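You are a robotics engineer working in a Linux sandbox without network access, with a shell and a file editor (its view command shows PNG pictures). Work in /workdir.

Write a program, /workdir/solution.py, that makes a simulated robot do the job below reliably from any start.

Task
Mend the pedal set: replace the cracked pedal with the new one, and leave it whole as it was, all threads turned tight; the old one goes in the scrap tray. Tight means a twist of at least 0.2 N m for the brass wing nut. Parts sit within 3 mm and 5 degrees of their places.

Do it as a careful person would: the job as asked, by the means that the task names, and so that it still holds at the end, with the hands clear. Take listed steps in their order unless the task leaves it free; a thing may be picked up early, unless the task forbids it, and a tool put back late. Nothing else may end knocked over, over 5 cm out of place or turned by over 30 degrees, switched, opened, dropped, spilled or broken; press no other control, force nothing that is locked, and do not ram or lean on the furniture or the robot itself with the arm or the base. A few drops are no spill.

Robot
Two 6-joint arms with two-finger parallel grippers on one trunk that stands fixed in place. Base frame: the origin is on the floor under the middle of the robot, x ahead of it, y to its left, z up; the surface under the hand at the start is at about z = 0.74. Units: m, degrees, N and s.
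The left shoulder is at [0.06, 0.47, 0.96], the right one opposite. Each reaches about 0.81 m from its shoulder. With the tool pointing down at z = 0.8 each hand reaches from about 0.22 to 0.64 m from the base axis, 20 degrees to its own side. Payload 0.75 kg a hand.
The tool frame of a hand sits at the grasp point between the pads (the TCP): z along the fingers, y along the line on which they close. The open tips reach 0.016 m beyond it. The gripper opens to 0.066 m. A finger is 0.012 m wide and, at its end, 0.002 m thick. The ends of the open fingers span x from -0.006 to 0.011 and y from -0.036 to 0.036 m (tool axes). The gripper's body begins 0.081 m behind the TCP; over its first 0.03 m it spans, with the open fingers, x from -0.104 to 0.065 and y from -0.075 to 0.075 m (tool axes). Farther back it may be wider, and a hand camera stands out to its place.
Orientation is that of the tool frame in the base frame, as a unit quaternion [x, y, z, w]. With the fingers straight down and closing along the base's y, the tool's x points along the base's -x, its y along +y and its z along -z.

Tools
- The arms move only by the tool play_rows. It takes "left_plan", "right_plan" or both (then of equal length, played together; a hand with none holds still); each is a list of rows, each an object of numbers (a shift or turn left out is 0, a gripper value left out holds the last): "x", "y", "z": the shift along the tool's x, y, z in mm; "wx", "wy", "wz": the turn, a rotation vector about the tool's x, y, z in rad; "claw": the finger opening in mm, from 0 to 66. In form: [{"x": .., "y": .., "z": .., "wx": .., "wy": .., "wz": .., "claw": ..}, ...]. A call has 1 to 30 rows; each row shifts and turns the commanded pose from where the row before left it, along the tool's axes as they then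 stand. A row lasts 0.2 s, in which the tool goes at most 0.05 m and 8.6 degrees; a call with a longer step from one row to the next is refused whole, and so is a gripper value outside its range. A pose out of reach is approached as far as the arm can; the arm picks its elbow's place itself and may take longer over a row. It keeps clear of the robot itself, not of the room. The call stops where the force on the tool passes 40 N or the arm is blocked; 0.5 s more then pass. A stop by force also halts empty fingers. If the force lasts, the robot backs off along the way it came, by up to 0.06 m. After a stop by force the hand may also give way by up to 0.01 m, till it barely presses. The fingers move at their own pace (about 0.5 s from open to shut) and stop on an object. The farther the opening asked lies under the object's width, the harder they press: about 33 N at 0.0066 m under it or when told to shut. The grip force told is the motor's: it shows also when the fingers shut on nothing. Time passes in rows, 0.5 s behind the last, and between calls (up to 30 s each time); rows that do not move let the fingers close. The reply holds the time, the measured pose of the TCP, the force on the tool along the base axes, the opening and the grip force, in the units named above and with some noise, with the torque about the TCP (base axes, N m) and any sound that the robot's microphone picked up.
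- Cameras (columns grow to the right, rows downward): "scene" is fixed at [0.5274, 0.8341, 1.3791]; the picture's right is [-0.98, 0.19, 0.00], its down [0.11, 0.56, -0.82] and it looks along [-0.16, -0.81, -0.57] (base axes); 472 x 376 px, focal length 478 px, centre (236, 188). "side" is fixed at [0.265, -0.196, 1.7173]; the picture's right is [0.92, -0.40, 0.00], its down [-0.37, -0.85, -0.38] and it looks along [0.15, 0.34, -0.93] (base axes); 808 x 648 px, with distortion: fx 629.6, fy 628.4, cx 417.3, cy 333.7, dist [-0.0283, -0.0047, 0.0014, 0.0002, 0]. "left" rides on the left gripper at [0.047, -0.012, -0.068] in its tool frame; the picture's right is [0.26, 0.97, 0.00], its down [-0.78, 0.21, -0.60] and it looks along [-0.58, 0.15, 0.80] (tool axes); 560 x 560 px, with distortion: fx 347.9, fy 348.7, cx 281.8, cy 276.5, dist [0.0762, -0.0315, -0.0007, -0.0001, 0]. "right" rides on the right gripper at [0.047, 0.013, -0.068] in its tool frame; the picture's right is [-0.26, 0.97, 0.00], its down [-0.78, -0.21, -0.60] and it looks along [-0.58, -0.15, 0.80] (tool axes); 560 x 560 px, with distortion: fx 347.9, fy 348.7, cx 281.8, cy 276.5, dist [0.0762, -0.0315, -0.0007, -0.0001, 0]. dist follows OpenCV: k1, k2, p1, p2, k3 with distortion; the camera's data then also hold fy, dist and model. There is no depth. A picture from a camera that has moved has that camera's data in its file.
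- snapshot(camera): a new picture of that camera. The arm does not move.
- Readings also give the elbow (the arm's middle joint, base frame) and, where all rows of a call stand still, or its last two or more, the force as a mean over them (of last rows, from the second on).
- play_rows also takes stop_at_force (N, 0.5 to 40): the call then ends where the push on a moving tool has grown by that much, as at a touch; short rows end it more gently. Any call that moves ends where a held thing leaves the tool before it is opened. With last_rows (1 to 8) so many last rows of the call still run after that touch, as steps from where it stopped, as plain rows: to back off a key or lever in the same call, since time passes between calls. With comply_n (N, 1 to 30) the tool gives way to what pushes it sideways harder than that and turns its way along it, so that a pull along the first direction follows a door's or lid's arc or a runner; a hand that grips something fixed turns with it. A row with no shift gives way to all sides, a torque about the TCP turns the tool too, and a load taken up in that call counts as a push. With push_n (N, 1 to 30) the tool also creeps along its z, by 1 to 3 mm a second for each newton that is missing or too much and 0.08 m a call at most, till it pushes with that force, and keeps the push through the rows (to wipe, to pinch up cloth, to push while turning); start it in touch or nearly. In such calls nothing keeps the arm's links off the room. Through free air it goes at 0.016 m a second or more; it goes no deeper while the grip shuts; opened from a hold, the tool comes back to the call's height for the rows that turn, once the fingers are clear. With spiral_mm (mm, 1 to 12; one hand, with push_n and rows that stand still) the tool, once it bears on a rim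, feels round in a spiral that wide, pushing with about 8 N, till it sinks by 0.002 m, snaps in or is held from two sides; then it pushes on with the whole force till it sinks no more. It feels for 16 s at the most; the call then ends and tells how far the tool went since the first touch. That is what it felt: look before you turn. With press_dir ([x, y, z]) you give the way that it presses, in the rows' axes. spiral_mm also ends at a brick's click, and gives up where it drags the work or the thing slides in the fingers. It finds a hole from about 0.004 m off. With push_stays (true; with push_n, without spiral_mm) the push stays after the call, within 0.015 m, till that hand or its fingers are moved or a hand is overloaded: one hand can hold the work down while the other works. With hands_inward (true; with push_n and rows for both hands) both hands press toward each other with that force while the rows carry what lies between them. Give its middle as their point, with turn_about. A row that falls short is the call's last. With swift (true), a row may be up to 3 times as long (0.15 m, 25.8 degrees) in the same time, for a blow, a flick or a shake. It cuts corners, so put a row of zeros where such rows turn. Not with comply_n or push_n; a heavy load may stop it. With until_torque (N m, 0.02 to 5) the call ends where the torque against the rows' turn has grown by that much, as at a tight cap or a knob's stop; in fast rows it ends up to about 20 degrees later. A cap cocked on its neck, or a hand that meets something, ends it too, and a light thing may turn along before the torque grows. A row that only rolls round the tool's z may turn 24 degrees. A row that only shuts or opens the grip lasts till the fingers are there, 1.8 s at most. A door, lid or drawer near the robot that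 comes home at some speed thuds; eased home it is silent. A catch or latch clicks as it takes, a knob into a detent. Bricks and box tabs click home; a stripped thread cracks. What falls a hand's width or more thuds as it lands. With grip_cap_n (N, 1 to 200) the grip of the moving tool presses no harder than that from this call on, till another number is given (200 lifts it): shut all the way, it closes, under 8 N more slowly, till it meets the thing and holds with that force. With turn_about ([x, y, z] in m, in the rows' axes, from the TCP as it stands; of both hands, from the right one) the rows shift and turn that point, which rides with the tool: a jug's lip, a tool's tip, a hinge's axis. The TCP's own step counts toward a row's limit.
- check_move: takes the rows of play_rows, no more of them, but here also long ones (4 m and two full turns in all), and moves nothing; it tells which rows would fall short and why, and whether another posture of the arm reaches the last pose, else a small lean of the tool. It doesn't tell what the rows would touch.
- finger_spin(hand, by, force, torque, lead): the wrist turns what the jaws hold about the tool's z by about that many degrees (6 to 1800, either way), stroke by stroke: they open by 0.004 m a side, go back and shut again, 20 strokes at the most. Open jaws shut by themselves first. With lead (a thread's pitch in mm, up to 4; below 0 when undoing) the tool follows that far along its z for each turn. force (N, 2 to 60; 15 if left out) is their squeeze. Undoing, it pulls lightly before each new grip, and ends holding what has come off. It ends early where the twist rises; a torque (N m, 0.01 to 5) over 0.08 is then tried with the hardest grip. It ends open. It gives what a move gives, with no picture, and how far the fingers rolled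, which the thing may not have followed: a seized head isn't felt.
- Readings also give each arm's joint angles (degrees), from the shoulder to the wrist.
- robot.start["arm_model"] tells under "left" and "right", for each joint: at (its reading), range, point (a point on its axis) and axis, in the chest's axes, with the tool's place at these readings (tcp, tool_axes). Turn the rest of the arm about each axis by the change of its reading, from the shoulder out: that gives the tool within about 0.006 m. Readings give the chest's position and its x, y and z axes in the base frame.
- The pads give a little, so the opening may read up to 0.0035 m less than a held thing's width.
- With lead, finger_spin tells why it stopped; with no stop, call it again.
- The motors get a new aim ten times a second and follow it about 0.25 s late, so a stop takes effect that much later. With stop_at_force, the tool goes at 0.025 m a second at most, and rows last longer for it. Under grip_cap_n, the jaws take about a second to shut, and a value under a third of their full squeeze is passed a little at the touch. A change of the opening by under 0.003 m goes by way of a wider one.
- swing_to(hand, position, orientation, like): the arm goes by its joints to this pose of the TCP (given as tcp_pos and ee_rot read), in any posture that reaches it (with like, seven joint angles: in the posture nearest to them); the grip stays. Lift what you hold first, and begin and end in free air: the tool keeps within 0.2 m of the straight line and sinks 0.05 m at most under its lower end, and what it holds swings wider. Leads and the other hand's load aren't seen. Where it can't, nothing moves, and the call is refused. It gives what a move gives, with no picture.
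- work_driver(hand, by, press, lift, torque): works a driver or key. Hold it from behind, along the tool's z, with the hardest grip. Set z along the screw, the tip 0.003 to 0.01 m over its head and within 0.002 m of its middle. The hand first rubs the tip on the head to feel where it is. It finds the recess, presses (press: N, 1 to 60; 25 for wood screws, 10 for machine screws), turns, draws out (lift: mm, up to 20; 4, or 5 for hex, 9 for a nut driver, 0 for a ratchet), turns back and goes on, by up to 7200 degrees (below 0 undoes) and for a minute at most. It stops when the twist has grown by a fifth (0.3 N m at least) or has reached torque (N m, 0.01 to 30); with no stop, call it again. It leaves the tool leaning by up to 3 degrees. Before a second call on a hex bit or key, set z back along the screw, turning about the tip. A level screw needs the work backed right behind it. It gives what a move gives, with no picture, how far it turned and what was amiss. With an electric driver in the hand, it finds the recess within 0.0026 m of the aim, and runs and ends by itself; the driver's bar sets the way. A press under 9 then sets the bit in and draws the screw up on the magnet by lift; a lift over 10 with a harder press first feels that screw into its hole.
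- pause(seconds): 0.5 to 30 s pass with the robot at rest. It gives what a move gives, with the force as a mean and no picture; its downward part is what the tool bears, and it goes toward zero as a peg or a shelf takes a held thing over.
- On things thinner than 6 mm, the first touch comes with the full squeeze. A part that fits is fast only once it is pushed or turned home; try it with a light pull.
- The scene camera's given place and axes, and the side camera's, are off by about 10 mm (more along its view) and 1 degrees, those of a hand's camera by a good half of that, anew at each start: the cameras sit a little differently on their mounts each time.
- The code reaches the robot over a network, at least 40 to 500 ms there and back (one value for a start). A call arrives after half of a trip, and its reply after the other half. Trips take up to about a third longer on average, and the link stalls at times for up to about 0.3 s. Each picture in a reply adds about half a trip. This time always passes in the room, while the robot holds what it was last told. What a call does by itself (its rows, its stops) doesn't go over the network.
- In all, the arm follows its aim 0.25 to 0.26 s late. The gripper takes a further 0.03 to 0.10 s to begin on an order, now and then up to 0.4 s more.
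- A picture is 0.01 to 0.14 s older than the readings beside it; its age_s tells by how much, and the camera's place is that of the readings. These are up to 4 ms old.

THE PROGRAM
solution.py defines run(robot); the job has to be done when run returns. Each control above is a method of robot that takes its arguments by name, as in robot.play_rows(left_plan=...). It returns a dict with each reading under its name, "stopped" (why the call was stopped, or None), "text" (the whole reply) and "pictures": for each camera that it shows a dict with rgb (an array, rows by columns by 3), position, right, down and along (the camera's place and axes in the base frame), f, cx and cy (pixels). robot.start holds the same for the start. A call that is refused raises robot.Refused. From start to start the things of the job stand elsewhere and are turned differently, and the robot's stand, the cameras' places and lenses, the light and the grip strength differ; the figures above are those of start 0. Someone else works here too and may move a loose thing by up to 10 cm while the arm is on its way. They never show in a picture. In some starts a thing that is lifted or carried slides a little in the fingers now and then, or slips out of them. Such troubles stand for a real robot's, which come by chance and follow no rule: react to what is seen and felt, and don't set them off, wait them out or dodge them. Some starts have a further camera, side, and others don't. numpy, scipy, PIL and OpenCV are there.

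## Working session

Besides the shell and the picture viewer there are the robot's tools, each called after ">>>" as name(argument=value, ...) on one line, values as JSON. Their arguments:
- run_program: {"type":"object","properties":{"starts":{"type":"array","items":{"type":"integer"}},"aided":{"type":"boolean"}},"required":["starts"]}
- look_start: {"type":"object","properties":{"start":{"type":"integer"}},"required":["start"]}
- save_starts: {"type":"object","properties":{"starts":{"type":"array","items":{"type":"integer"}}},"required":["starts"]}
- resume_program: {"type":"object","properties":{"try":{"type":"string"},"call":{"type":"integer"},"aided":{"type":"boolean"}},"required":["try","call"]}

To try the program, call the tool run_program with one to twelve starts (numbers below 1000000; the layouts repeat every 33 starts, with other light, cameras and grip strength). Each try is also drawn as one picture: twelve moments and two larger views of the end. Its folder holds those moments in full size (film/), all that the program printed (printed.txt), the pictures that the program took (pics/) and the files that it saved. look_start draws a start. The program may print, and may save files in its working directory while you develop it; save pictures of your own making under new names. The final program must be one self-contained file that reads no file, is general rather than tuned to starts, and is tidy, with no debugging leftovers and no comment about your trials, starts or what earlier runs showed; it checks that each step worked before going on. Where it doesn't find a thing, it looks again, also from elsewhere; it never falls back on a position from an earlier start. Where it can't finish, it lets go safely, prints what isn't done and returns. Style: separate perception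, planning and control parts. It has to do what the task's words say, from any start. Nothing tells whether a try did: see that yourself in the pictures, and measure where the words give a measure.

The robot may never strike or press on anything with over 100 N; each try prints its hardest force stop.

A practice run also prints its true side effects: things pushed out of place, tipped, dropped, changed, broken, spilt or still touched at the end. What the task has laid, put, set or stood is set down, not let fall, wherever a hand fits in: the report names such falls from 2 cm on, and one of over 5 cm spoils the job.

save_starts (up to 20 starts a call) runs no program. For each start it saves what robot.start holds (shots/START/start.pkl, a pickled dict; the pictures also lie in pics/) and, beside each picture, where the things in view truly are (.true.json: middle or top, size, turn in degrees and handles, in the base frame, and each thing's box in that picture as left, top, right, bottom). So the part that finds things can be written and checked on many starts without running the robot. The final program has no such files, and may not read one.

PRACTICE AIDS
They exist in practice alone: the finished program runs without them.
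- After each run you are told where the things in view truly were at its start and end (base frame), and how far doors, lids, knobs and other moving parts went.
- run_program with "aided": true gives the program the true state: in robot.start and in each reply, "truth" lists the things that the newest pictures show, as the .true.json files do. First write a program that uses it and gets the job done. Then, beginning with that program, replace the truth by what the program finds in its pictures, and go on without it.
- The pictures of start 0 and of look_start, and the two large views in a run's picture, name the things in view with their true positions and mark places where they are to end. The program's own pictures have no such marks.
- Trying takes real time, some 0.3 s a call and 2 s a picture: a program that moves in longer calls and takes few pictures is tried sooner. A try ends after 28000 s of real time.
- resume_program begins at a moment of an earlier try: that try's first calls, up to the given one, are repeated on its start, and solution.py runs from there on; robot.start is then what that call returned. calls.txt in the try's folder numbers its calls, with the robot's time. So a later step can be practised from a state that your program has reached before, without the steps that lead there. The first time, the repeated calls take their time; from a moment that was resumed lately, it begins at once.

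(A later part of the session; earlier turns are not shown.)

>>> run_program(starts=[26,27,29,30,31,32,16,23,24,19])

```text
start 26: the program ran to its end; ended at 1478 s after 941 calls; force stops 0; side effects: none; picture: runs/036_start26/film.png
truly, at the start (base frame, m): pedal housing middle [0.431, 0.088, 0.783], turned -107.0 degrees; left pedal middle [0.422, 0.16, 0.779], turned -107.0 degrees; middle pedal middle [0.402, 0.096, 0.779], turned -107.0 degrees; new pedal middle [0.488, -0.136, 0.75], turned 94.0 degrees; housing cover middle [0.431, 0.087, 0.815], turned -107.0 degrees; brass wing nut middle [0.475, 0.17, 0.822], turned -107.0 degrees; brass wing nut middle [0.421, -0.006, 0.822], turned -107.0 degrees; cracked pedal middle [0.383, 0.033, 0.779], turned -107.0 degrees; brass scrap top [0.427, -0.302, 0.744], turned -90.0 degrees; hammer rest rail middle [0.432, 0.392, 0.748], turned -1.0 degrees; felt hammer head middle [0.338, 0.465, 0.779], turned -90.0 degrees; felt hammer head middle [0.338, 0.497, 0.779], turned -90.0 degrees; scrap tray middle [0.427, -0.302, 0.754], turned -90.0 degrees; head rack middle [0.334, 0.545, 0.761], turned -90.0 degrees; hammer jig middle [0.502, 0.58, 0.828], turned -90.0 degrees
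truly, at the end (base frame, m): pedal housing middle [0.432, 0.089, 0.783], turned -107.0 degrees; left pedal middle [0.423, 0.161, 0.779], turned -107.0 degrees; middle pedal middle [0.404, 0.098, 0.779], turned -108.0 degrees; new pedal middle [0.401, 0.03, 0.776], turned -108.0 degrees; housing cover middle [0.432, 0.088, 0.815], turned -107.0 degrees; brass wing nut middle [0.477, 0.171, 0.822], turned -35.0 degrees; brass wing nut middle [0.422, -0.004, 0.822], turned -99.0 degrees; cracked pedal middle [0.426, -0.301, 0.754], turned -90.0 degrees; brass scrap top [0.427, -0.302, 0.744], turned -90.0 degrees; felt hammer head middle [0.338, 0.465, 0.779], turned -90.0 degrees; felt hammer head middle [0.338, 0.497, 0.779], turned -90.0 degrees; felt hammer head middle [0.338, 0.529, 0.779], turned -90.0 degrees; felt hammer head middle [0.338, 0.561, 0.779], turned -90.0 degrees; felt hammer head middle [0.338, 0.593, 0.779], turned -90.0 degrees; white mailer left inner wall middle [0.355, -0.493, 0.741], turned to 0.0 degrees (shut 90.0, open 0.0); head rack middle [0.334, 0.545, 0.761], turned -90.0 degrees
truly, parts that move: white mailer left inner wall turns from 90 (shut) to 0 (open) degrees: 0 at the start, 0 to 0 on the way, 0 at the end; white mailer left wall top turns from 90 (shut) to 0 (open) degrees: 0 at the start, 0 to 0 on the way, 0 at the end; white mailer left front ear turns from 90 (shut) to 0 (open) degrees: -0 at the start, -0 to -0 on the way, -0 at the end; white mailer left outer wall turns from 90 (shut) to 0 (open) degrees: -0 at the start, -0 to -0 on the way, -0 at the end; white mailer left back ear turns from 90 (shut) to 0 (open) degrees: 0 at the start, 0 to 0 on the way, 0 at the end; white mailer front wall turns from 90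 (shut) to 0 (open) degrees: 0 at the start, 0 to 0 on the way, 0 at the end
done 941 t 1478

start 27: the program ran to its end; ended at 1698 s after 901 calls; force stops 0; side effects: none; picture: runs/036_start27/film.png
truly, at the start (base frame, m): pedal housing middle [0.45, 0.276, 0.783], turned -75.0 degrees; left pedal middle [0.404, 0.332, 0.779], turned -75.0 degrees; middle pedal middle [0.421, 0.268, 0.779], turned -75.0 degrees; new pedal middle [0.508, -0.016, 0.75], turned -102.0 degrees; housing cover middle [0.45, 0.276, 0.815], turned -75.0 degrees; brass wing nut middle [0.443, 0.369, 0.822], turned -75.0 degrees; brass wing nut middle [0.492, 0.192, 0.822], turned -75.0 degrees; cracked pedal middle [0.439, 0.204, 0.779], turned -75.0 degrees; brass scrap top [0.477, -0.202, 0.744], turned -90.0 degrees; felt hammer head middle [0.388, 0.565, 0.779], turned -90.0 degrees; felt hammer head middle [0.388, 0.597, 0.779], turned -90.0 degrees; felt hammer head middle [0.388, 0.629, 0.779], turned -90.0 degrees; hammer rest rail middle [0.482, 0.492, 0.748], turned -1.0 degrees; felt hammer head middle [0.388, 0.661, 0.779], turned -90.0 degrees; scrap tray middle [0.477, -0.202, 0.754], turned -90.0 degrees; head rack middle [0.384, 0.645, 0.761], turned -90.0 degrees
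truly, at the end (base frame, m): pedal housing middle [0.45, 0.274, 0.783], turned -75.0 degrees; left pedal middle [0.404, 0.331, 0.779], turned -75.0 degrees; middle pedal middle [0.421, 0.266, 0.779], turned -75.0 degrees; new pedal middle [0.438, 0.203, 0.779], turned -75.0 degrees; housing cover middle [0.45, 0.274, 0.815], turned -75.0 degrees; brass wing nut middle [0.443, 0.368, 0.822], turned -139.0 degrees; brass wing nut middle [0.491, 0.19, 0.822], turned -48.0 degrees; cracked pedal middle [0.479, -0.2, 0.754], turned -90.0 degrees; brass scrap top [0.477, -0.202, 0.744], turned -90.0 degrees; felt hammer head middle [0.388, 0.565, 0.779], turned -90.0 degrees; white mailer left front ear middle [0.318, -0.464, 0.741], turned to -0.0 degrees (shut 90.0, open 0.0); felt hammer head middle [0.388, 0.597, 0.779], turned -90.0 degrees; white mailer front wall middle [0.318, -0.58, 0.741], turned to 0.0 degrees (shut 90.0, open 0.0); white mailer left outer wall middle [0.405, -0.457, 0.741], turned to -0.0 degrees (shut 90.0, open 0.0); felt hammer head middle [0.388, 0.629, 0.779], turned -90.0 degrees; white mailer left wall top middle [0.405, -0.425, 0.741], turned to 0.0 degrees (shut 90.0, open 0.0)
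truly, parts that move: white mailer left front ear turns from 90 (shut) to 0 (open) degrees: -0 at the start, -0 to -0 on the way, -0 at the end; white mailer left outer wall turns from 90 (shut) to 0 (open) degrees: -0 at the start, -0 to -0 on the way, -0 at the end; white mailer front wall turns from 90 (shut) to 0 (open) degrees: 0 at the start, 0 to 0 on the way, 0 at the end; white mailer left wall top turns from 90 (shut) to 0 (open) degrees: 0 at the start, 0 to 0 on the way, 0 at the end; white mailer left inner wall turns from 90 (shut) to 0 (open) degrees: 0 at the start, 0 to 0 on the way, 0 at the end; white mailer left back ear turns from 90 (shut) to 0 (open) degrees: 0 at the start, 0 to 0 on the way, 0 at the end
done 901 t 1698

start 29: the program ran to its end; ended at 110 s after 62 calls; force stops 0; side effects: none; picture: runs/036_start29/film.png
truly, at the start (base frame, m): pedal housing middle [0.54, 0.131, 0.783], turned -79.0 degrees; left pedal middle [0.498, 0.191, 0.779], turned -79.0 degrees; middle pedal middle [0.511, 0.126, 0.779], turned -79.0 degrees; new pedal middle [0.448, -0.091, 0.75], turned -86.0 degrees; housing cover middle [0.541, 0.131, 0.815], turned -79.0 degrees; brass wing nut middle [0.541, 0.225, 0.822], turned -79.0 degrees; brass wing nut middle [0.576, 0.045, 0.822], turned -79.0 degrees; cracked pedal middle [0.524, 0.061, 0.779], turned -79.0 degrees; brass scrap top [0.477, -0.202, 0.744], turned -90.0 degrees; scrap tray middle [0.477, -0.202, 0.754], turned -90.0 degrees; hammer rest rail middle [0.482, 0.492, 0.748], turned -1.0 degrees; felt hammer head middle [0.388, 0.565, 0.779], turned -90.0 degrees; felt hammer head middle [0.388, 0.597, 0.779], turned -90.0 degrees
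truly, at the end (base frame, m): pedal housing middle [0.54, 0.131, 0.783], turned -79.0 degrees; left pedal middle [0.498, 0.191, 0.779], turned -79.0 degrees; middle pedal middle [0.511, 0.126, 0.779], turned -79.0 degrees; new pedal middle [0.448, -0.091, 0.75], turned -86.0 degrees; housing cover middle [0.541, 0.131, 0.815], turned -79.0 degrees; brass wing nut middle [0.541, 0.225, 0.822], turned -79.0 degrees; brass wing nut middle [0.576, 0.045, 0.822], turned -79.0 degrees; cracked pedal middle [0.524, 0.061, 0.779], turned -79.0 degrees; brass scrap top [0.477, -0.202, 0.744], turned -90.0 degrees; scrap tray middle [0.477, -0.202, 0.754], turned -90.0 degrees; felt hammer head middle [0.388, 0.565, 0.779], turned -90.0 degrees; felt hammer head middle [0.388, 0.597, 0.779], turned -90.0 degrees; white mailer left inner wall middle [0.405, -0.393, 0.741], turned to 0.0 degrees (shut 90.0, open 0.0); felt hammer head middle [0.388, 0.629, 0.779], turned -90.0 degrees; white mailer left wall top middle [0.405, -0.425, 0.741], turned to 0.0 degrees (shut 90.0, open 0.0); felt hammer head middle [0.388, 0.661, 0.779], turned -90.0 degrees
truly, parts that move: white mailer left front ear turns from 90 (shut) to 0 (open) degrees: -0 at the start, -0 to -0 on the way, -0 at the end; white mailer left outer wall turns from 90 (shut) to 0 (open) degrees: -0 at the start, -0 to -0 on the way, -0 at the end; white mailer left wall top turns from 90 (shut) to 0 (open) degrees: 0 at the start, 0 to 0 on the way, 0 at the end; white mailer left inner wall turns from 90 (shut) to 0 (open) degrees: 0 at the start, 0 to 0 on the way, 0 at the end; white mailer left back ear turns from 90 (shut) to 0 (open) degrees: 0 at the start, 0 to 0 on the way, 0 at the end; white mailer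 back wall turns from 90 (shut) to 0 (open) degrees: -0 at the start, -0 to -0 on the way, -0 at the end
FAILED survey 60 Stuck("the right hand's camera gives no steady view of the tray")

start 30: the program ran to its end; ended at 1544 s after 970 calls; force stops 0; side effects: none; picture: runs/036_start30/film.png
truly, at the start (base frame, m): pedal housing middle [0.441, 0.046, 0.783], turned -46.0 degrees; left pedal middle [0.373, 0.073, 0.779], turned -46.0 degrees; middle pedal middle [0.42, 0.025, 0.779], turned -46.0 degrees; new pedal middle [0.498, -0.186, 0.75], turned -96.0 degrees; housing cover middle [0.441, 0.046, 0.815], turned -46.0 degrees; brass wing nut middle [0.39, 0.124, 0.822], turned -46.0 degrees; brass wing nut middle [0.519, -0.007, 0.822], turned -46.0 degrees; cracked pedal middle [0.466, -0.022, 0.779], turned -46.0 degrees; brass scrap top [0.427, -0.302, 0.744], turned -90.0 degrees; scrap tray middle [0.427, -0.302, 0.754], turned -90.0 degrees; hammer rest rail middle [0.432, 0.392, 0.748], turned -1.0 degrees; felt hammer head middle [0.339, 0.465, 0.779], turned -90.0 degrees; leaflet middle [0.741, 0.038, 0.873], turned -92.0 degrees; felt hammer head middle [0.339, 0.497, 0.779], turned -90.0 degrees; white mailer left inner wall middle [0.355, -0.493, 0.741], turned to 0.0 degrees (shut 90.0, open 0.0)
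truly, at the end (base frame, m): pedal housing middle [0.441, 0.047, 0.783], turned -45.0 degrees; left pedal middle [0.373, 0.073, 0.779], turned -45.0 degrees; middle pedal middle [0.421, 0.026, 0.779], turned -45.0 degrees; new pedal middle [0.467, -0.021, 0.779], turned -46.0 degrees; housing cover middle [0.443, 0.047, 0.815], turned -45.0 degrees; brass wing nut middle [0.519, -0.005, 0.822], turned -21.0 degrees; cracked pedal middle [0.429, -0.3, 0.754], turned -90.0 degrees; brass scrap top [0.427, -0.302, 0.744], turned -90.0 degrees; felt hammer head middle [0.339, 0.465, 0.779], turned -90.0 degrees; felt hammer head middle [0.339, 0.497, 0.779], turned -90.0 degrees; felt hammer head middle [0.339, 0.529, 0.779], turned -90.0 degrees; felt hammer head middle [0.339, 0.561, 0.779], turned -90.0 degrees; head rack middle [0.335, 0.545, 0.761], turned -90.0 degrees; white mailer left inner wall middle [0.355, -0.493, 0.741], turned to 0.0 degrees (shut 90.0, open 0.0); white mailer left wall top middle [0.355, -0.525, 0.741], turned to 0.0 degrees (shut 90.0, open 0.0); white mailer left front ear middle [0.268, -0.564, 0.741], turned to -0.0 degrees (shut 90.0, open 0.0)
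truly, parts that move: white mailer left inner wall turns from 90 (shut) to 0 (open) degrees: 0 at the start, 0 to 0 on the way, 0 at the end; white mailer left wall top turns from 90 (shut) to 0 (open) degrees: 0 at the start, 0 to 0 on the way, 0 at the end; white mailer left front ear turns from 90 (shut) to 0 (open) degrees: -0 at the start, -0 to -0 on the way, -0 at the end; white mailer left outer wall turns from 90 (shut) to 0 (open) degrees: -0 at the start, -0 to -0 on the way, -0 at the end; white mailer left back ear turns from 90 (shut) to 0 (open) degrees: 0 at the start, 0 to 0 on the way, 0 at the end; white mailer front wall turns from 90 (shut) to 0 (open) degrees: 0 at the start, 0 to 0 on the way, 0 at the end
done 970 t 1544

start 31: the program ran to its end; ended at 1896 s after 1227 calls; force stops 0; side effects: none; picture: runs/036_start31/film.png
truly, at the start (base frame, m): pedal housing middle [0.407, 0.102, 0.783], turned -108.0 degrees; left pedal middle [0.4, 0.174, 0.779], turned -108.0 degrees; middle pedal middle [0.379, 0.111, 0.779], turned -108.0 degrees; new pedal middle [0.437, -0.11, 0.75], turned -91.0 degrees; housing cover middle [0.408, 0.102, 0.815], turned -108.0 degrees; brass wing nut middle [0.453, 0.184, 0.822], turned -108.0 degrees; brass wing nut middle [0.396, 0.009, 0.822], turned -108.0 degrees; cracked pedal middle [0.359, 0.048, 0.779], turned -108.0 degrees; brass scrap top [0.488, -0.225, 0.744], turned 84.0 degrees; hammer rest rail middle [0.432, 0.392, 0.748], turned -1.0 degrees; scrap tray middle [0.488, -0.225, 0.754], turned 84.0 degrees; felt hammer head middle [0.339, 0.465, 0.779], turned -90.0 degrees; felt hammer head middle [0.339, 0.497, 0.779], turned -90.0 degrees
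truly, at the end (base frame, m): pedal housing middle [0.408, 0.102, 0.783], turned -109.0 degrees; left pedal middle [0.401, 0.175, 0.779], turned -109.0 degrees; middle pedal middle [0.38, 0.113, 0.779], turned -109.0 degrees; new pedal middle [0.358, 0.05, 0.779], turned -109.0 degrees; housing cover middle [0.408, 0.103, 0.815], turned -109.0 degrees; brass wing nut middle [0.455, 0.184, 0.822], turned 173.0 degrees; brass wing nut middle [0.395, 0.01, 0.822], turned -87.0 degrees; cracked pedal middle [0.483, -0.246, 0.754], turned -89.0 degrees; brass scrap top [0.484, -0.247, 0.744], turned 92.0 degrees; felt hammer head middle [0.339, 0.497, 0.779], turned -90.0 degrees; felt hammer head middle [0.339, 0.529, 0.779], turned -90.0 degrees; felt hammer head middle [0.339, 0.561, 0.779], turned -90.0 degrees; felt hammer head middle [0.339, 0.593, 0.779], turned -90.0 degrees; head rack middle [0.335, 0.545, 0.761], turned -90.0 degrees; white mailer left inner wall middle [0.355, -0.493, 0.741], turned to 0.0 degrees (shut 90.0, open 0.0); felt hammer head middle [0.339, 0.625, 0.779], turned -90.0 degrees
truly, parts that move: white mailer left inner wall turns from 90 (shut) to 0 (open) degrees: 0 at the start, 0 to 0 on the way, 0 at the end; white mailer left wall top turns from 90 (shut) to 0 (open) degrees: 0 at the start, 0 to 0 on the way, 0 at the end; white mailer left front ear turns from 90 (shut) to 0 (open) degrees: -0 at the start, -0 to -0 on the way, -0 at the end; white mailer left outer wall turns from 90 (shut) to 0 (open) degrees: -0 at the start, -0 to -0 on the way, -0 at the end; white mailer left back ear turns from 90 (shut) to 0 (open) degrees: 0 at the start, 0 to 0 on the way, 0 at the end; white mailer front wall turns from 90 (shut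) to 0 (open) degrees: 0 at the start, 0 to 0 on the way, 0 at the end
done 1227 t 1896

start 32: the program ran to its end; ended at 1701 s after 988 calls; force stops 0; side effects: none; picture: runs/036_start32/film.png
truly, at the start (base frame, m): pedal housing middle [0.535, 0.188, 0.783], turned -53.0 degrees; left pedal middle [0.472, 0.223, 0.779], turned -53.0 degrees; middle pedal middle [0.512, 0.17, 0.779], turned -53.0 degrees; new pedal middle [0.495, -0.07, 0.75], turned -102.0 degrees; housing cover middle [0.536, 0.188, 0.815], turned -53.0 degrees; brass wing nut middle [0.495, 0.273, 0.822], turned -53.0 degrees; brass wing nut middle [0.605, 0.126, 0.822], turned -53.0 degrees; cracked pedal middle [0.551, 0.117, 0.779], turned -53.0 degrees; brass scrap top [0.477, -0.252, 0.744], turned -90.0 degrees; scrap tray middle [0.477, -0.252, 0.754], turned -90.0 degrees; hammer rest rail middle [0.482, 0.442, 0.748], turned -1.0 degrees; felt hammer head middle [0.388, 0.515, 0.779], turned -90.0 degrees; felt hammer head middle [0.388, 0.547, 0.779], turned -90.0 degrees; felt hammer head middle [0.388, 0.579, 0.779], turned -90.0 degrees; felt hammer head middle [0.388, 0.611, 0.779], turned -90.0 degrees; head rack middle [0.384, 0.595, 0.761], turned -90.0 degrees
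truly, at the end (base frame, m): pedal housing middle [0.535, 0.187, 0.783], turned -53.0 degrees; left pedal middle [0.472, 0.221, 0.779], turned -52.0 degrees; middle pedal middle [0.512, 0.169, 0.779], turned -52.0 degrees; new pedal middle [0.552, 0.116, 0.779], turned -53.0 degrees; housing cover middle [0.536, 0.187, 0.815], turned -52.0 degrees; brass wing nut middle [0.494, 0.271, 0.822], turned 47.0 degrees; brass wing nut middle [0.606, 0.125, 0.822], turned -22.0 degrees; cracked pedal middle [0.476, -0.251, 0.754], turned -90.0 degrees; brass scrap top [0.477, -0.252, 0.744], turned -90.0 degrees; felt hammer head middle [0.388, 0.515, 0.779], turned -90.0 degrees; felt hammer head middle [0.388, 0.547, 0.779], turned -90.0 degrees; felt hammer head middle [0.388, 0.579, 0.779], turned -90.0 degrees; white mailer left front ear middle [0.318, -0.514, 0.741], turned to -0.0 degrees (shut 90.0, open 0.0); felt hammer head middle [0.388, 0.611, 0.779], turned -90.0 degrees; white mailer left wall top middle [0.405, -0.475, 0.741], turned to 0.0 degrees (shut 90.0, open 0.0); white mailer left inner wall middle [0.405, -0.443, 0.741], turned to 0.0 degrees (shut 90.0, open 0.0)
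truly, parts that move: white mailer left wall top turns from 90 (shut) to 0 (open) degrees: 0 at the start, 0 to 0 on the way, 0 at the end; white mailer left inner wall turns from 90 (shut) to 0 (open) degrees: 0 at the start, 0 to 0 on the way, 0 at the end; white mailer left outer wall turns from 90 (shut) to 0 (open) degrees: -0 at the start, -0 to -0 on the way, -0 at the end; white mailer left back ear turns from 90 (shut) to 0 (open) degrees: 0 at the start, 0 to 0 on the way, 0 at the end; white mailer back wall turns from 90 (shut) to 0 (open) degrees: -0 at the start, -0 to -0 on the way, -0 at the end; white mailer left front ear turns from 90 (shut) to 0 (open) degrees: -0 at the start, -0 to -0 on the way, -0 at the end; white mailer front wall turns from 90 (shut) to 0 (open) degrees: 0 at the start, 0 to 0 on the way, 0 at the end
done 988 t 1701

start 16: the program ran to its end; ended at 1667 s after 976 calls; force stops 0; side effects: none; picture: runs/036_start16/film.png
truly, at the start (base frame, m): pedal housing middle [0.516, 0.205, 0.783], turned -64.0 degrees; left pedal middle [0.46, 0.252, 0.779], turned -64.0 degrees; middle pedal middle [0.489, 0.192, 0.779], turned -64.0 degrees; new pedal middle [0.486, -0.066, 0.75], turned -78.0 degrees; housing cover middle [0.516, 0.206, 0.815], turned -64.0 degrees; brass wing nut middle [0.492, 0.296, 0.822], turned -64.0 degrees; brass wing nut middle [0.573, 0.131, 0.822], turned -64.0 degrees; cracked pedal middle [0.518, 0.133, 0.779], turned -64.0 degrees; brass scrap top [0.427, -0.302, 0.744], turned -90.0 degrees; felt hammer head middle [0.339, 0.465, 0.779], turned -90.0 degrees; hammer rest rail middle [0.432, 0.392, 0.748], turned -1.0 degrees; felt hammer head middle [0.339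, 0.497, 0.779], turned -90.0 degrees; felt hammer head middle [0.339, 0.529, 0.779], turned -90.0 degrees; felt hammer head middle [0.339, 0.561, 0.779], turned -90.0 degrees; head rack middle [0.335, 0.545, 0.761], turned -90.0 degrees; scrap tray middle [0.427, -0.302, 0.754], turned -90.0 degrees
truly, at the end (base frame, m): pedal housing middle [0.514, 0.205, 0.783], turned -64.0 degrees; left pedal middle [0.458, 0.251, 0.779], turned -63.0 degrees; middle pedal middle [0.487, 0.191, 0.779], turned -63.0 degrees; new pedal middle [0.517, 0.133, 0.779], turned -64.0 degrees; housing cover middle [0.515, 0.205, 0.815], turned -64.0 degrees; brass wing nut middle [0.49, 0.295, 0.822], turned 53.0 degrees; brass wing nut middle [0.571, 0.13, 0.822], turned -86.0 degrees; cracked pedal middle [0.427, -0.301, 0.754], turned -90.0 degrees; brass scrap top [0.427, -0.302, 0.744], turned -90.0 degrees; felt hammer head middle [0.339, 0.497, 0.779], turned -90.0 degrees; felt hammer head middle [0.339, 0.465, 0.779], turned -90.0 degrees; felt hammer head middle [0.339, 0.529, 0.779], turned -90.0 degrees; felt hammer head middle [0.339, 0.561, 0.779], turned -90.0 degrees; felt hammer head middle [0.339, 0.593, 0.779], turned -90.0 degrees; head rack middle [0.335, 0.545, 0.761], turned -90.0 degrees; white mailer left inner wall middle [0.355, -0.493, 0.741], turned to 0.0 degrees (shut 90.0, open 0.0)
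truly, parts that move: white mailer left inner wall turns from 90 (shut) to 0 (open) degrees: 0 at the start, 0 to 0 on the way, 0 at the end; white mailer left wall top turns from 90 (shut) to 0 (open) degrees: 0 at the start, 0 to 0 on the way, 0 at the end; white mailer left front ear turns from 90 (shut) to 0 (open) degrees: -0 at the start, -0 to -0 on the way, -0 at the end; white mailer left outer wall turns from 90 (shut) to 0 (open) degrees: -0 at the start, -0 to -0 on the way, -0 at the end; white mailer left back ear turns from 90 (shut) to 0 (open) degrees: 0 at the start, 0 to 0 on the way, 0 at the end; white mailer front wall turns from 90 (shut) to 0 (open) degrees: 0 at the start, 0 to 0 on the way, 0 at the end
done 976 t 1667

start 23: the program ran to its end; ended at 1620 s after 1009 calls; force stops 0; side effects: none; picture: runs/036_start23/film.png
truly, at the start (base frame, m): pedal housing middle [0.504, 0.226, 0.783], turned -51.0 degrees; left pedal middle [0.439, 0.259, 0.779], turned -51.0 degrees; middle pedal middle [0.481, 0.207, 0.779], turned -51.0 degrees; new pedal middle [0.387, -0.034, 0.75], turned -89.0 degrees; housing cover middle [0.504, 0.226, 0.815], turned -51.0 degrees; brass wing nut middle [0.461, 0.309, 0.822], turned -51.0 degrees; brass wing nut middle [0.576, 0.165, 0.822], turned -51.0 degrees; cracked pedal middle [0.522, 0.156, 0.779], turned -51.0 degrees; brass scrap top [0.427, -0.252, 0.744], turned -90.0 degrees; felt hammer head middle [0.339, 0.515, 0.779], turned -90.0 degrees; hammer rest rail middle [0.432, 0.442, 0.748], turned -1.0 degrees; felt hammer head middle [0.339, 0.547, 0.779], turned -90.0 degrees; felt hammer head middle [0.339, 0.579, 0.779], turned -90.0 degrees; scrap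 tray middle [0.427, -0.252, 0.754], turned -90.0 degrees; felt hammer head middle [0.339, 0.611, 0.779], turned -90.0 degrees; head rack middle [0.335, 0.595, 0.761], turned -90.0 degrees
truly, at the end (base frame, m): pedal housing middle [0.504, 0.226, 0.783], turned -51.0 degrees; left pedal middle [0.438, 0.259, 0.779], turned -51.0 degrees; middle pedal middle [0.481, 0.208, 0.779], turned -51.0 degrees; new pedal middle [0.522, 0.156, 0.779], turned -51.0 degrees; housing cover middle [0.504, 0.226, 0.815], turned -51.0 degrees; brass wing nut middle [0.46, 0.309, 0.822], turned 63.0 degrees; brass wing nut middle [0.576, 0.167, 0.822], turned 152.0 degrees; cracked pedal middle [0.428, -0.251, 0.754], turned -90.0 degrees; brass scrap top [0.427, -0.252, 0.744], turned -90.0 degrees; felt hammer head middle [0.339, 0.515, 0.779], turned -90.0 degrees; felt hammer head middle [0.339, 0.547, 0.779], turned -90.0 degrees; felt hammer head middle [0.339, 0.579, 0.779], turned -90.0 degrees; felt hammer head middle [0.339, 0.611, 0.779], turned -90.0 degrees; white mailer left front ear middle [0.268, -0.514, 0.741], turned to -0.0 degrees (shut 90.0, open 0.0); white mailer left wall top middle [0.355, -0.475, 0.741], turned to 0.0 degrees (shut 90.0, open 0.0); white mailer left inner wall middle [0.355, -0.443, 0.741], turned to 0.0 degrees (shut 90.0, open 0.0)
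truly, parts that move: white mailer left front ear turns from 90 (shut) to 0 (open) degrees: -0 at the start, -0 to -0 on the way, -0 at the end; white mailer left wall top turns from 90 (shut) to 0 (open) degrees: 0 at the start, 0 to 0 on the way, 0 at the end; white mailer left inner wall turns from 90 (shut) to 0 (open) degrees: 0 at the start, 0 to 0 on the way, 0 at the end; white mailer left outer wall turns from 90 (shut) to 0 (open) degrees: -0 at the start, -0 to -0 on the way, -0 at the end; white mailer left back ear turns from 90 (shut) to 0 (open) degrees: 0 at the start, 0 to 0 on the way, 0 at the end; white mailer front wall turns from 90 (shut) to 0 (open) degrees: 0 at the start, 0 to 0 on the way, 0 at the end
done 1009 t 1620

start 24: the program ran to its end; ended at 1699 s after 1040 calls; force stops 0; side effects: none; picture: runs/036_start24/film.png
truly, at the start (base frame, m): pedal housing middle [0.438, 0.034, 0.783], turned -84.0 degrees; left pedal middle [0.402, 0.097, 0.779], turned -84.0 degrees; middle pedal middle [0.409, 0.031, 0.779], turned -84.0 degrees; new pedal middle [0.612, -0.03, 0.75], turned 11.0 degrees; housing cover middle [0.439, 0.034, 0.815], turned -84.0 degrees; brass wing nut middle [0.447, 0.128, 0.822], turned -84.0 degrees; brass wing nut middle [0.466, -0.055, 0.822], turned -84.0 degrees; cracked pedal middle [0.416, -0.035, 0.779], turned -84.0 degrees; brass scrap top [0.477, -0.252, 0.744], turned -90.0 degrees; scrap tray middle [0.477, -0.252, 0.754], turned -90.0 degrees; white mailer left inner wall middle [0.405, -0.443, 0.741], turned to 0.0 degrees (shut 90.0, open 0.0); white mailer left wall top middle [0.405, -0.475, 0.741], turned to 0.0 degrees (shut 90.0, open 0.0)
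truly, at the end (base frame, m): pedal housing middle [0.439, 0.033, 0.783], turned -84.0 degrees; left pedal middle [0.403, 0.097, 0.779], turned -84.0 degrees; middle pedal middle [0.41, 0.03, 0.779], turned -84.0 degrees; new pedal middle [0.417, -0.037, 0.779], turned -84.0 degrees; housing cover middle [0.439, 0.034, 0.815], turned -84.0 degrees; brass wing nut middle [0.448, 0.127, 0.822], turned 21.0 degrees; brass wing nut middle [0.467, -0.056, 0.822], turned 124.0 degrees; cracked pedal middle [0.48, -0.251, 0.754], turned -90.0 degrees; brass scrap top [0.477, -0.252, 0.744], turned -90.0 degrees; felt hammer head middle [0.388, 0.515, 0.779], turned -90.0 degrees; felt hammer head middle [0.388, 0.547, 0.779], turned -90.0 degrees; felt hammer head middle [0.388, 0.579, 0.779], turned -90.0 degrees; white mailer left front ear middle [0.318, -0.514, 0.741], turned to -0.0 degrees (shut 90.0, open 0.0); white mailer left wall top middle [0.405, -0.475, 0.741], turned to 0.0 degrees (shut 90.0, open 0.0); white mailer left inner wall middle [0.405, -0.443, 0.741], turned to 0.0 degrees (shut 90.0, open 0.0); white mailer left outer wall middle [0.405, -0.507, 0.741], turned to -0.0 degrees (shut 90.0, open 0.0)
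truly, parts that move: white mailer left inner wall turns from 90 (shut) to 0 (open) degrees: 0 at the start, 0 to 0 on the way, 0 at the end; white mailer left wall top turns from 90 (shut) to 0 (open) degrees: 0 at the start, 0 to 0 on the way, 0 at the end; white mailer left front ear turns from 90 (shut) to 0 (open) degrees: -0 at the start, -0 to -0 on the way, -0 at the end; white mailer left outer wall turns from 90 (shut) to 0 (open) degrees: -0 at the start, -0 to -0 on the way, -0 at the end; white mailer front wall turns from 90 (shut) to 0 (open) degrees: 0 at the start, 0 to 0 on the way, 0 at the end; white mailer left back ear turns from 90 (shut) to 0 (open) degrees: 0 at the start, 0 to 0 on the way, 0 at the end
done 1040 t 1699

start 19: the program ran to its end; ended at 1699 s after 881 calls; force stops 0; side effects: none; picture: runs/036_start19/film.png
truly, at the start (base frame, m): pedal housing middle [0.482, 0.076, 0.783], turned -107.0 degrees; left pedal middle [0.473, 0.148, 0.779], turned -107.0 degrees; middle pedal middle [0.454, 0.085, 0.779], turned -107.0 degrees; new pedal middle [0.452, -0.149, 0.75], turned -82.0 degrees; housing cover middle [0.482, 0.076, 0.815], turned -107.0 degrees; brass wing nut middle [0.526, 0.159, 0.822], turned -107.0 degrees; brass wing nut middle [0.473, -0.017, 0.822], turned -107.0 degrees; cracked pedal middle [0.435, 0.021, 0.779], turned -107.0 degrees; brass scrap top [0.427, -0.302, 0.744], turned -90.0 degrees; hammer rest rail middle [0.432, 0.392, 0.748], turned -1.0 degrees; felt hammer head middle [0.339, 0.465, 0.779], turned -90.0 degrees; scrap tray middle [0.427, -0.302, 0.754], turned -90.0 degrees; felt hammer head middle [0.339, 0.497, 0.779], turned -90.0 degrees
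truly, at the end (base frame, m): pedal housing middle [0.484, 0.077, 0.783], turned -107.0 degrees; left pedal middle [0.475, 0.149, 0.779], turned -107.0 degrees; middle pedal middle [0.455, 0.085, 0.779], turned -106.0 degrees; new pedal middle [0.436, 0.021, 0.779], turned -107.0 degrees; housing cover middle [0.484, 0.077, 0.815], turned -107.0 degrees; brass wing nut middle [0.528, 0.159, 0.822], turned -7.0 degrees; brass wing nut middle [0.474, -0.017, 0.822], turned -74.0 degrees; cracked pedal middle [0.43, -0.3, 0.754], turned -90.0 degrees; brass scrap top [0.427, -0.302, 0.744], turned -90.0 degrees; felt hammer head middle [0.339, 0.465, 0.779], turned -90.0 degrees; felt hammer head middle [0.339, 0.497, 0.779], turned -90.0 degrees; felt hammer head middle [0.339, 0.529, 0.779], turned -90.0 degrees; felt hammer head middle [0.339, 0.561, 0.779], turned -90.0 degrees; felt hammer head middle [0.339, 0.593, 0.779], turned -90.0 degrees; head rack middle [0.335, 0.545, 0.761], turned -90.0 degrees; white mailer left inner wall middle [0.355, -0.493, 0.741], turned to 0.0 degrees (shut 90.0, open 0.0)
truly, parts that move: white mailer left inner wall turns from 90 (shut) to 0 (open) degrees: 0 at the start, 0 to 0 on the way, 0 at the end; white mailer left wall top turns from 90 (shut) to 0 (open) degrees: 0 at the start, 0 to 0 on the way, 0 at the end; white mailer left front ear turns from 90 (shut) to 0 (open) degrees: -0 at the start, -0 to -0 on the way, -0 at the end; white mailer left outer wall turns from 90 (shut) to 0 (open) degrees: -0 at the start, -0 to -0 on the way, -0 at the end; white mailer left back ear turns from 90 (shut) to 0 (open) degrees: 0 at the start, 0 to 0 on the way, 0 at the end; white mailer front wall turns from 90 (shut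) to 0 (open) degrees: 0 at the start, 0 to 0 on the way, 0 at the end
done 881 t 1698
```

```bash
cd /workdir; ls; ls runs | tail -15; wc -l src/*.py
```

```text
build.py
cfg.py
close.pkl
ctl.py
dev.py
devlib.py
dry.py
e.py
e2.py
e3.py
ed.py
fall.py
fing.py
fing2.py
fing3.py
fm.pkl
fr.npy
fr.py
g.npy
g1.pkl
g1.py
g2.pkl
g2.py
g3.py
g4.pkl
g4.py
geo.py
mk.sh
mk3.sh
mont.py
nom.pkl
p1.py
p2.py
p3.py
p4.py
p5.py
pics
reach.py
runs
shots
solution.py
src
src_bak3
src_bak4
src_bak5
src_bak6
start0
t1.py
t10.py
t11.py
t12.py
t13.py
t14.py
t15.py
t16.py
t17.py
t18.py
t19.py
t2.py
t20.py
t21.py
t22.py
t23.py
t24.py
t25.py
t26.py
t27.py
t28.py
t29.py
t3.py
t30.py
t31.py
t32.py
t33.py
t34.py
t35.py
t36.py
t37.py
t38.py
t39.py
t4.py
t40.py
t41.py
t5.py
t6.py
t7.py
t8.py
t9.py
tab.py
tr.sh
v
vc.py
vis.py
vl.py
vv.py
x28.py
xl.py
xlib.py
031_start8
032_start8
033_start8
034_start8
035_start8
036_start16
036_start19
036_start23
036_start24
036_start26
036_start27
036_start29
036_start30
036_start31
036_start32
   143 src/a_geometry.py
   259 src/b_vision.py
   212 src/c_models.py
   319 src/d_finding.py
    83 src/d_gone.py
    80 src/e_hand_eye.py
    73 src/g_scene.py
   337 src/h_planning.py
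   229 src/m_arm.py
   353 src/n_skills.py
   116 src/o_fitting.py
   106 src/p_threads.py
   268 src/r_job.py
  2578 total
```

```bash
cd /workdir; cat runs/036_start29/trace.txt | head -60; cat mk.sh; cat tr.sh; cat build.py
```

```text
== survey call 0 t 0 cpu 2
 seek housing True (array([545.63, 122.43]), '-82.7', '0.91')
  offsets 6 [-0.   -0.1   0.05  1.41 -0.46  3.47] [ 0.   -0.32  0.4   1.43 -0.64  3.51] [0.01 0.08 0.12 0.04 0.06 0.09] [0.91 0.96 0.94 0.94 0.94 0.88]
 seek tray True (array([ 477.9 , -200.85]), '-0.8', '0.99')
  offsets 6 [ 0.    0.06 -0.05 -1.14 -0.52  0.19] [-0.    0.22 -0.29 -1.5  -0.21 -0.62] [0.01 0.08 0.12 0.06 0.07 0.14] [0.94 0.91 1.   0.99 1.   0.57]
 seek tray True (array([ 471.25, -205.84]), '-1.0', '1.00')
  offsets 6 [ 0.    0.12 -0.08 -1.45 -0.17 -0.18] [ 0.    0.21 -0.17 -1.51 -0.15 -0.38] [0.01 0.08 0.12 0.06 0.07 0.14] [0.85 0.96 0.95 1.   1.   0.55]
 seek tray True (array([ 471.  , -196.01]), '-0.8', '1.00')
  offsets 6 [ 0.   -0.08  0.09 -1.2  -0.26 -0.23] [ 0.    0.06  0.08 -1.54 -0.12 -0.8 ] [0.01 0.07 0.11 0.06 0.07 0.15] [0.56 1.   0.99 0.99 0.95 0.45]
Traceback (most recent call last):
  File "solution.py", line 2680, in run
    J.attempt(step,*a); J.lost=None; J.k+=1; checkpoint(R,J,str(J.k))
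    ~~~~~~~~~^^^^^^^^^
  File "solution.py", line 2348, in attempt
    return step(*arguments)
  File "solution.py", line 2366, in survey
    hands.calibrate(hands.use("right"), "tray")
    ~~~~~~~~~~~~~~~^^^^^^^^^^^^^^^^^^^^^^^^^^^^
  File "solution.py", line 1889, in calibrate
    raise Stuck(f"the {arm.hand} hand's camera gives no steady view of the {name}")
<run_path>.Stuck: the right hand's camera gives no steady view of the tray

#!/bin/bash
# mk.sh "python settings" [state.pkl]
echo "$1" > cfg.py; python3 build.py devlib.py $2 cfg.py e.py; python3 -m pyflakes solution.py 2>/dev/null | grep -v "redefin\|imported" | head
#!/bin/bash
# usage: tr.sh RUN  -> noteworthy lines per start
for d in runs/$(printf %03d $1)_*; do echo "#### $d $(tail -1 $d/printed.txt | cut -c1-150)"; awk '/^== /{tag=$2} /again|SLID|stopped|not tight|None$|housing off|Error/{ if ($0 !~ /torque grew/) print substr(tag,1,14) ":" substr($0,1,W)} /strokes/{s=s" "$2} END{print "strokes" s}' W=${2:-150} $d/trace.txt; done
import glob,sys,base64,zlib
HEAD='''from dataclasses import dataclass, replace
from functools import cache
from itertools import islice, product
from typing import NamedTuple

import cv2
import numpy as np
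from scipy.optimize import least_squares
from scipy.spatial.transform import Rotation

'''
def source(extra=()):
    out=HEAD+''.join(open(f).read() for f in sorted(glob.glob('src/*.py')))
    for f in extra:
        if f.endswith('.pkl'): out+='STATE=%r\n'%base64.b64encode(zlib.compress(open(f,'rb').read())).decode()
        else: out+=open(f).read()
    return out
if __name__=='__main__': open('solution.py','w').write(source(sys.argv[1:]).rstrip()+'\n')
```

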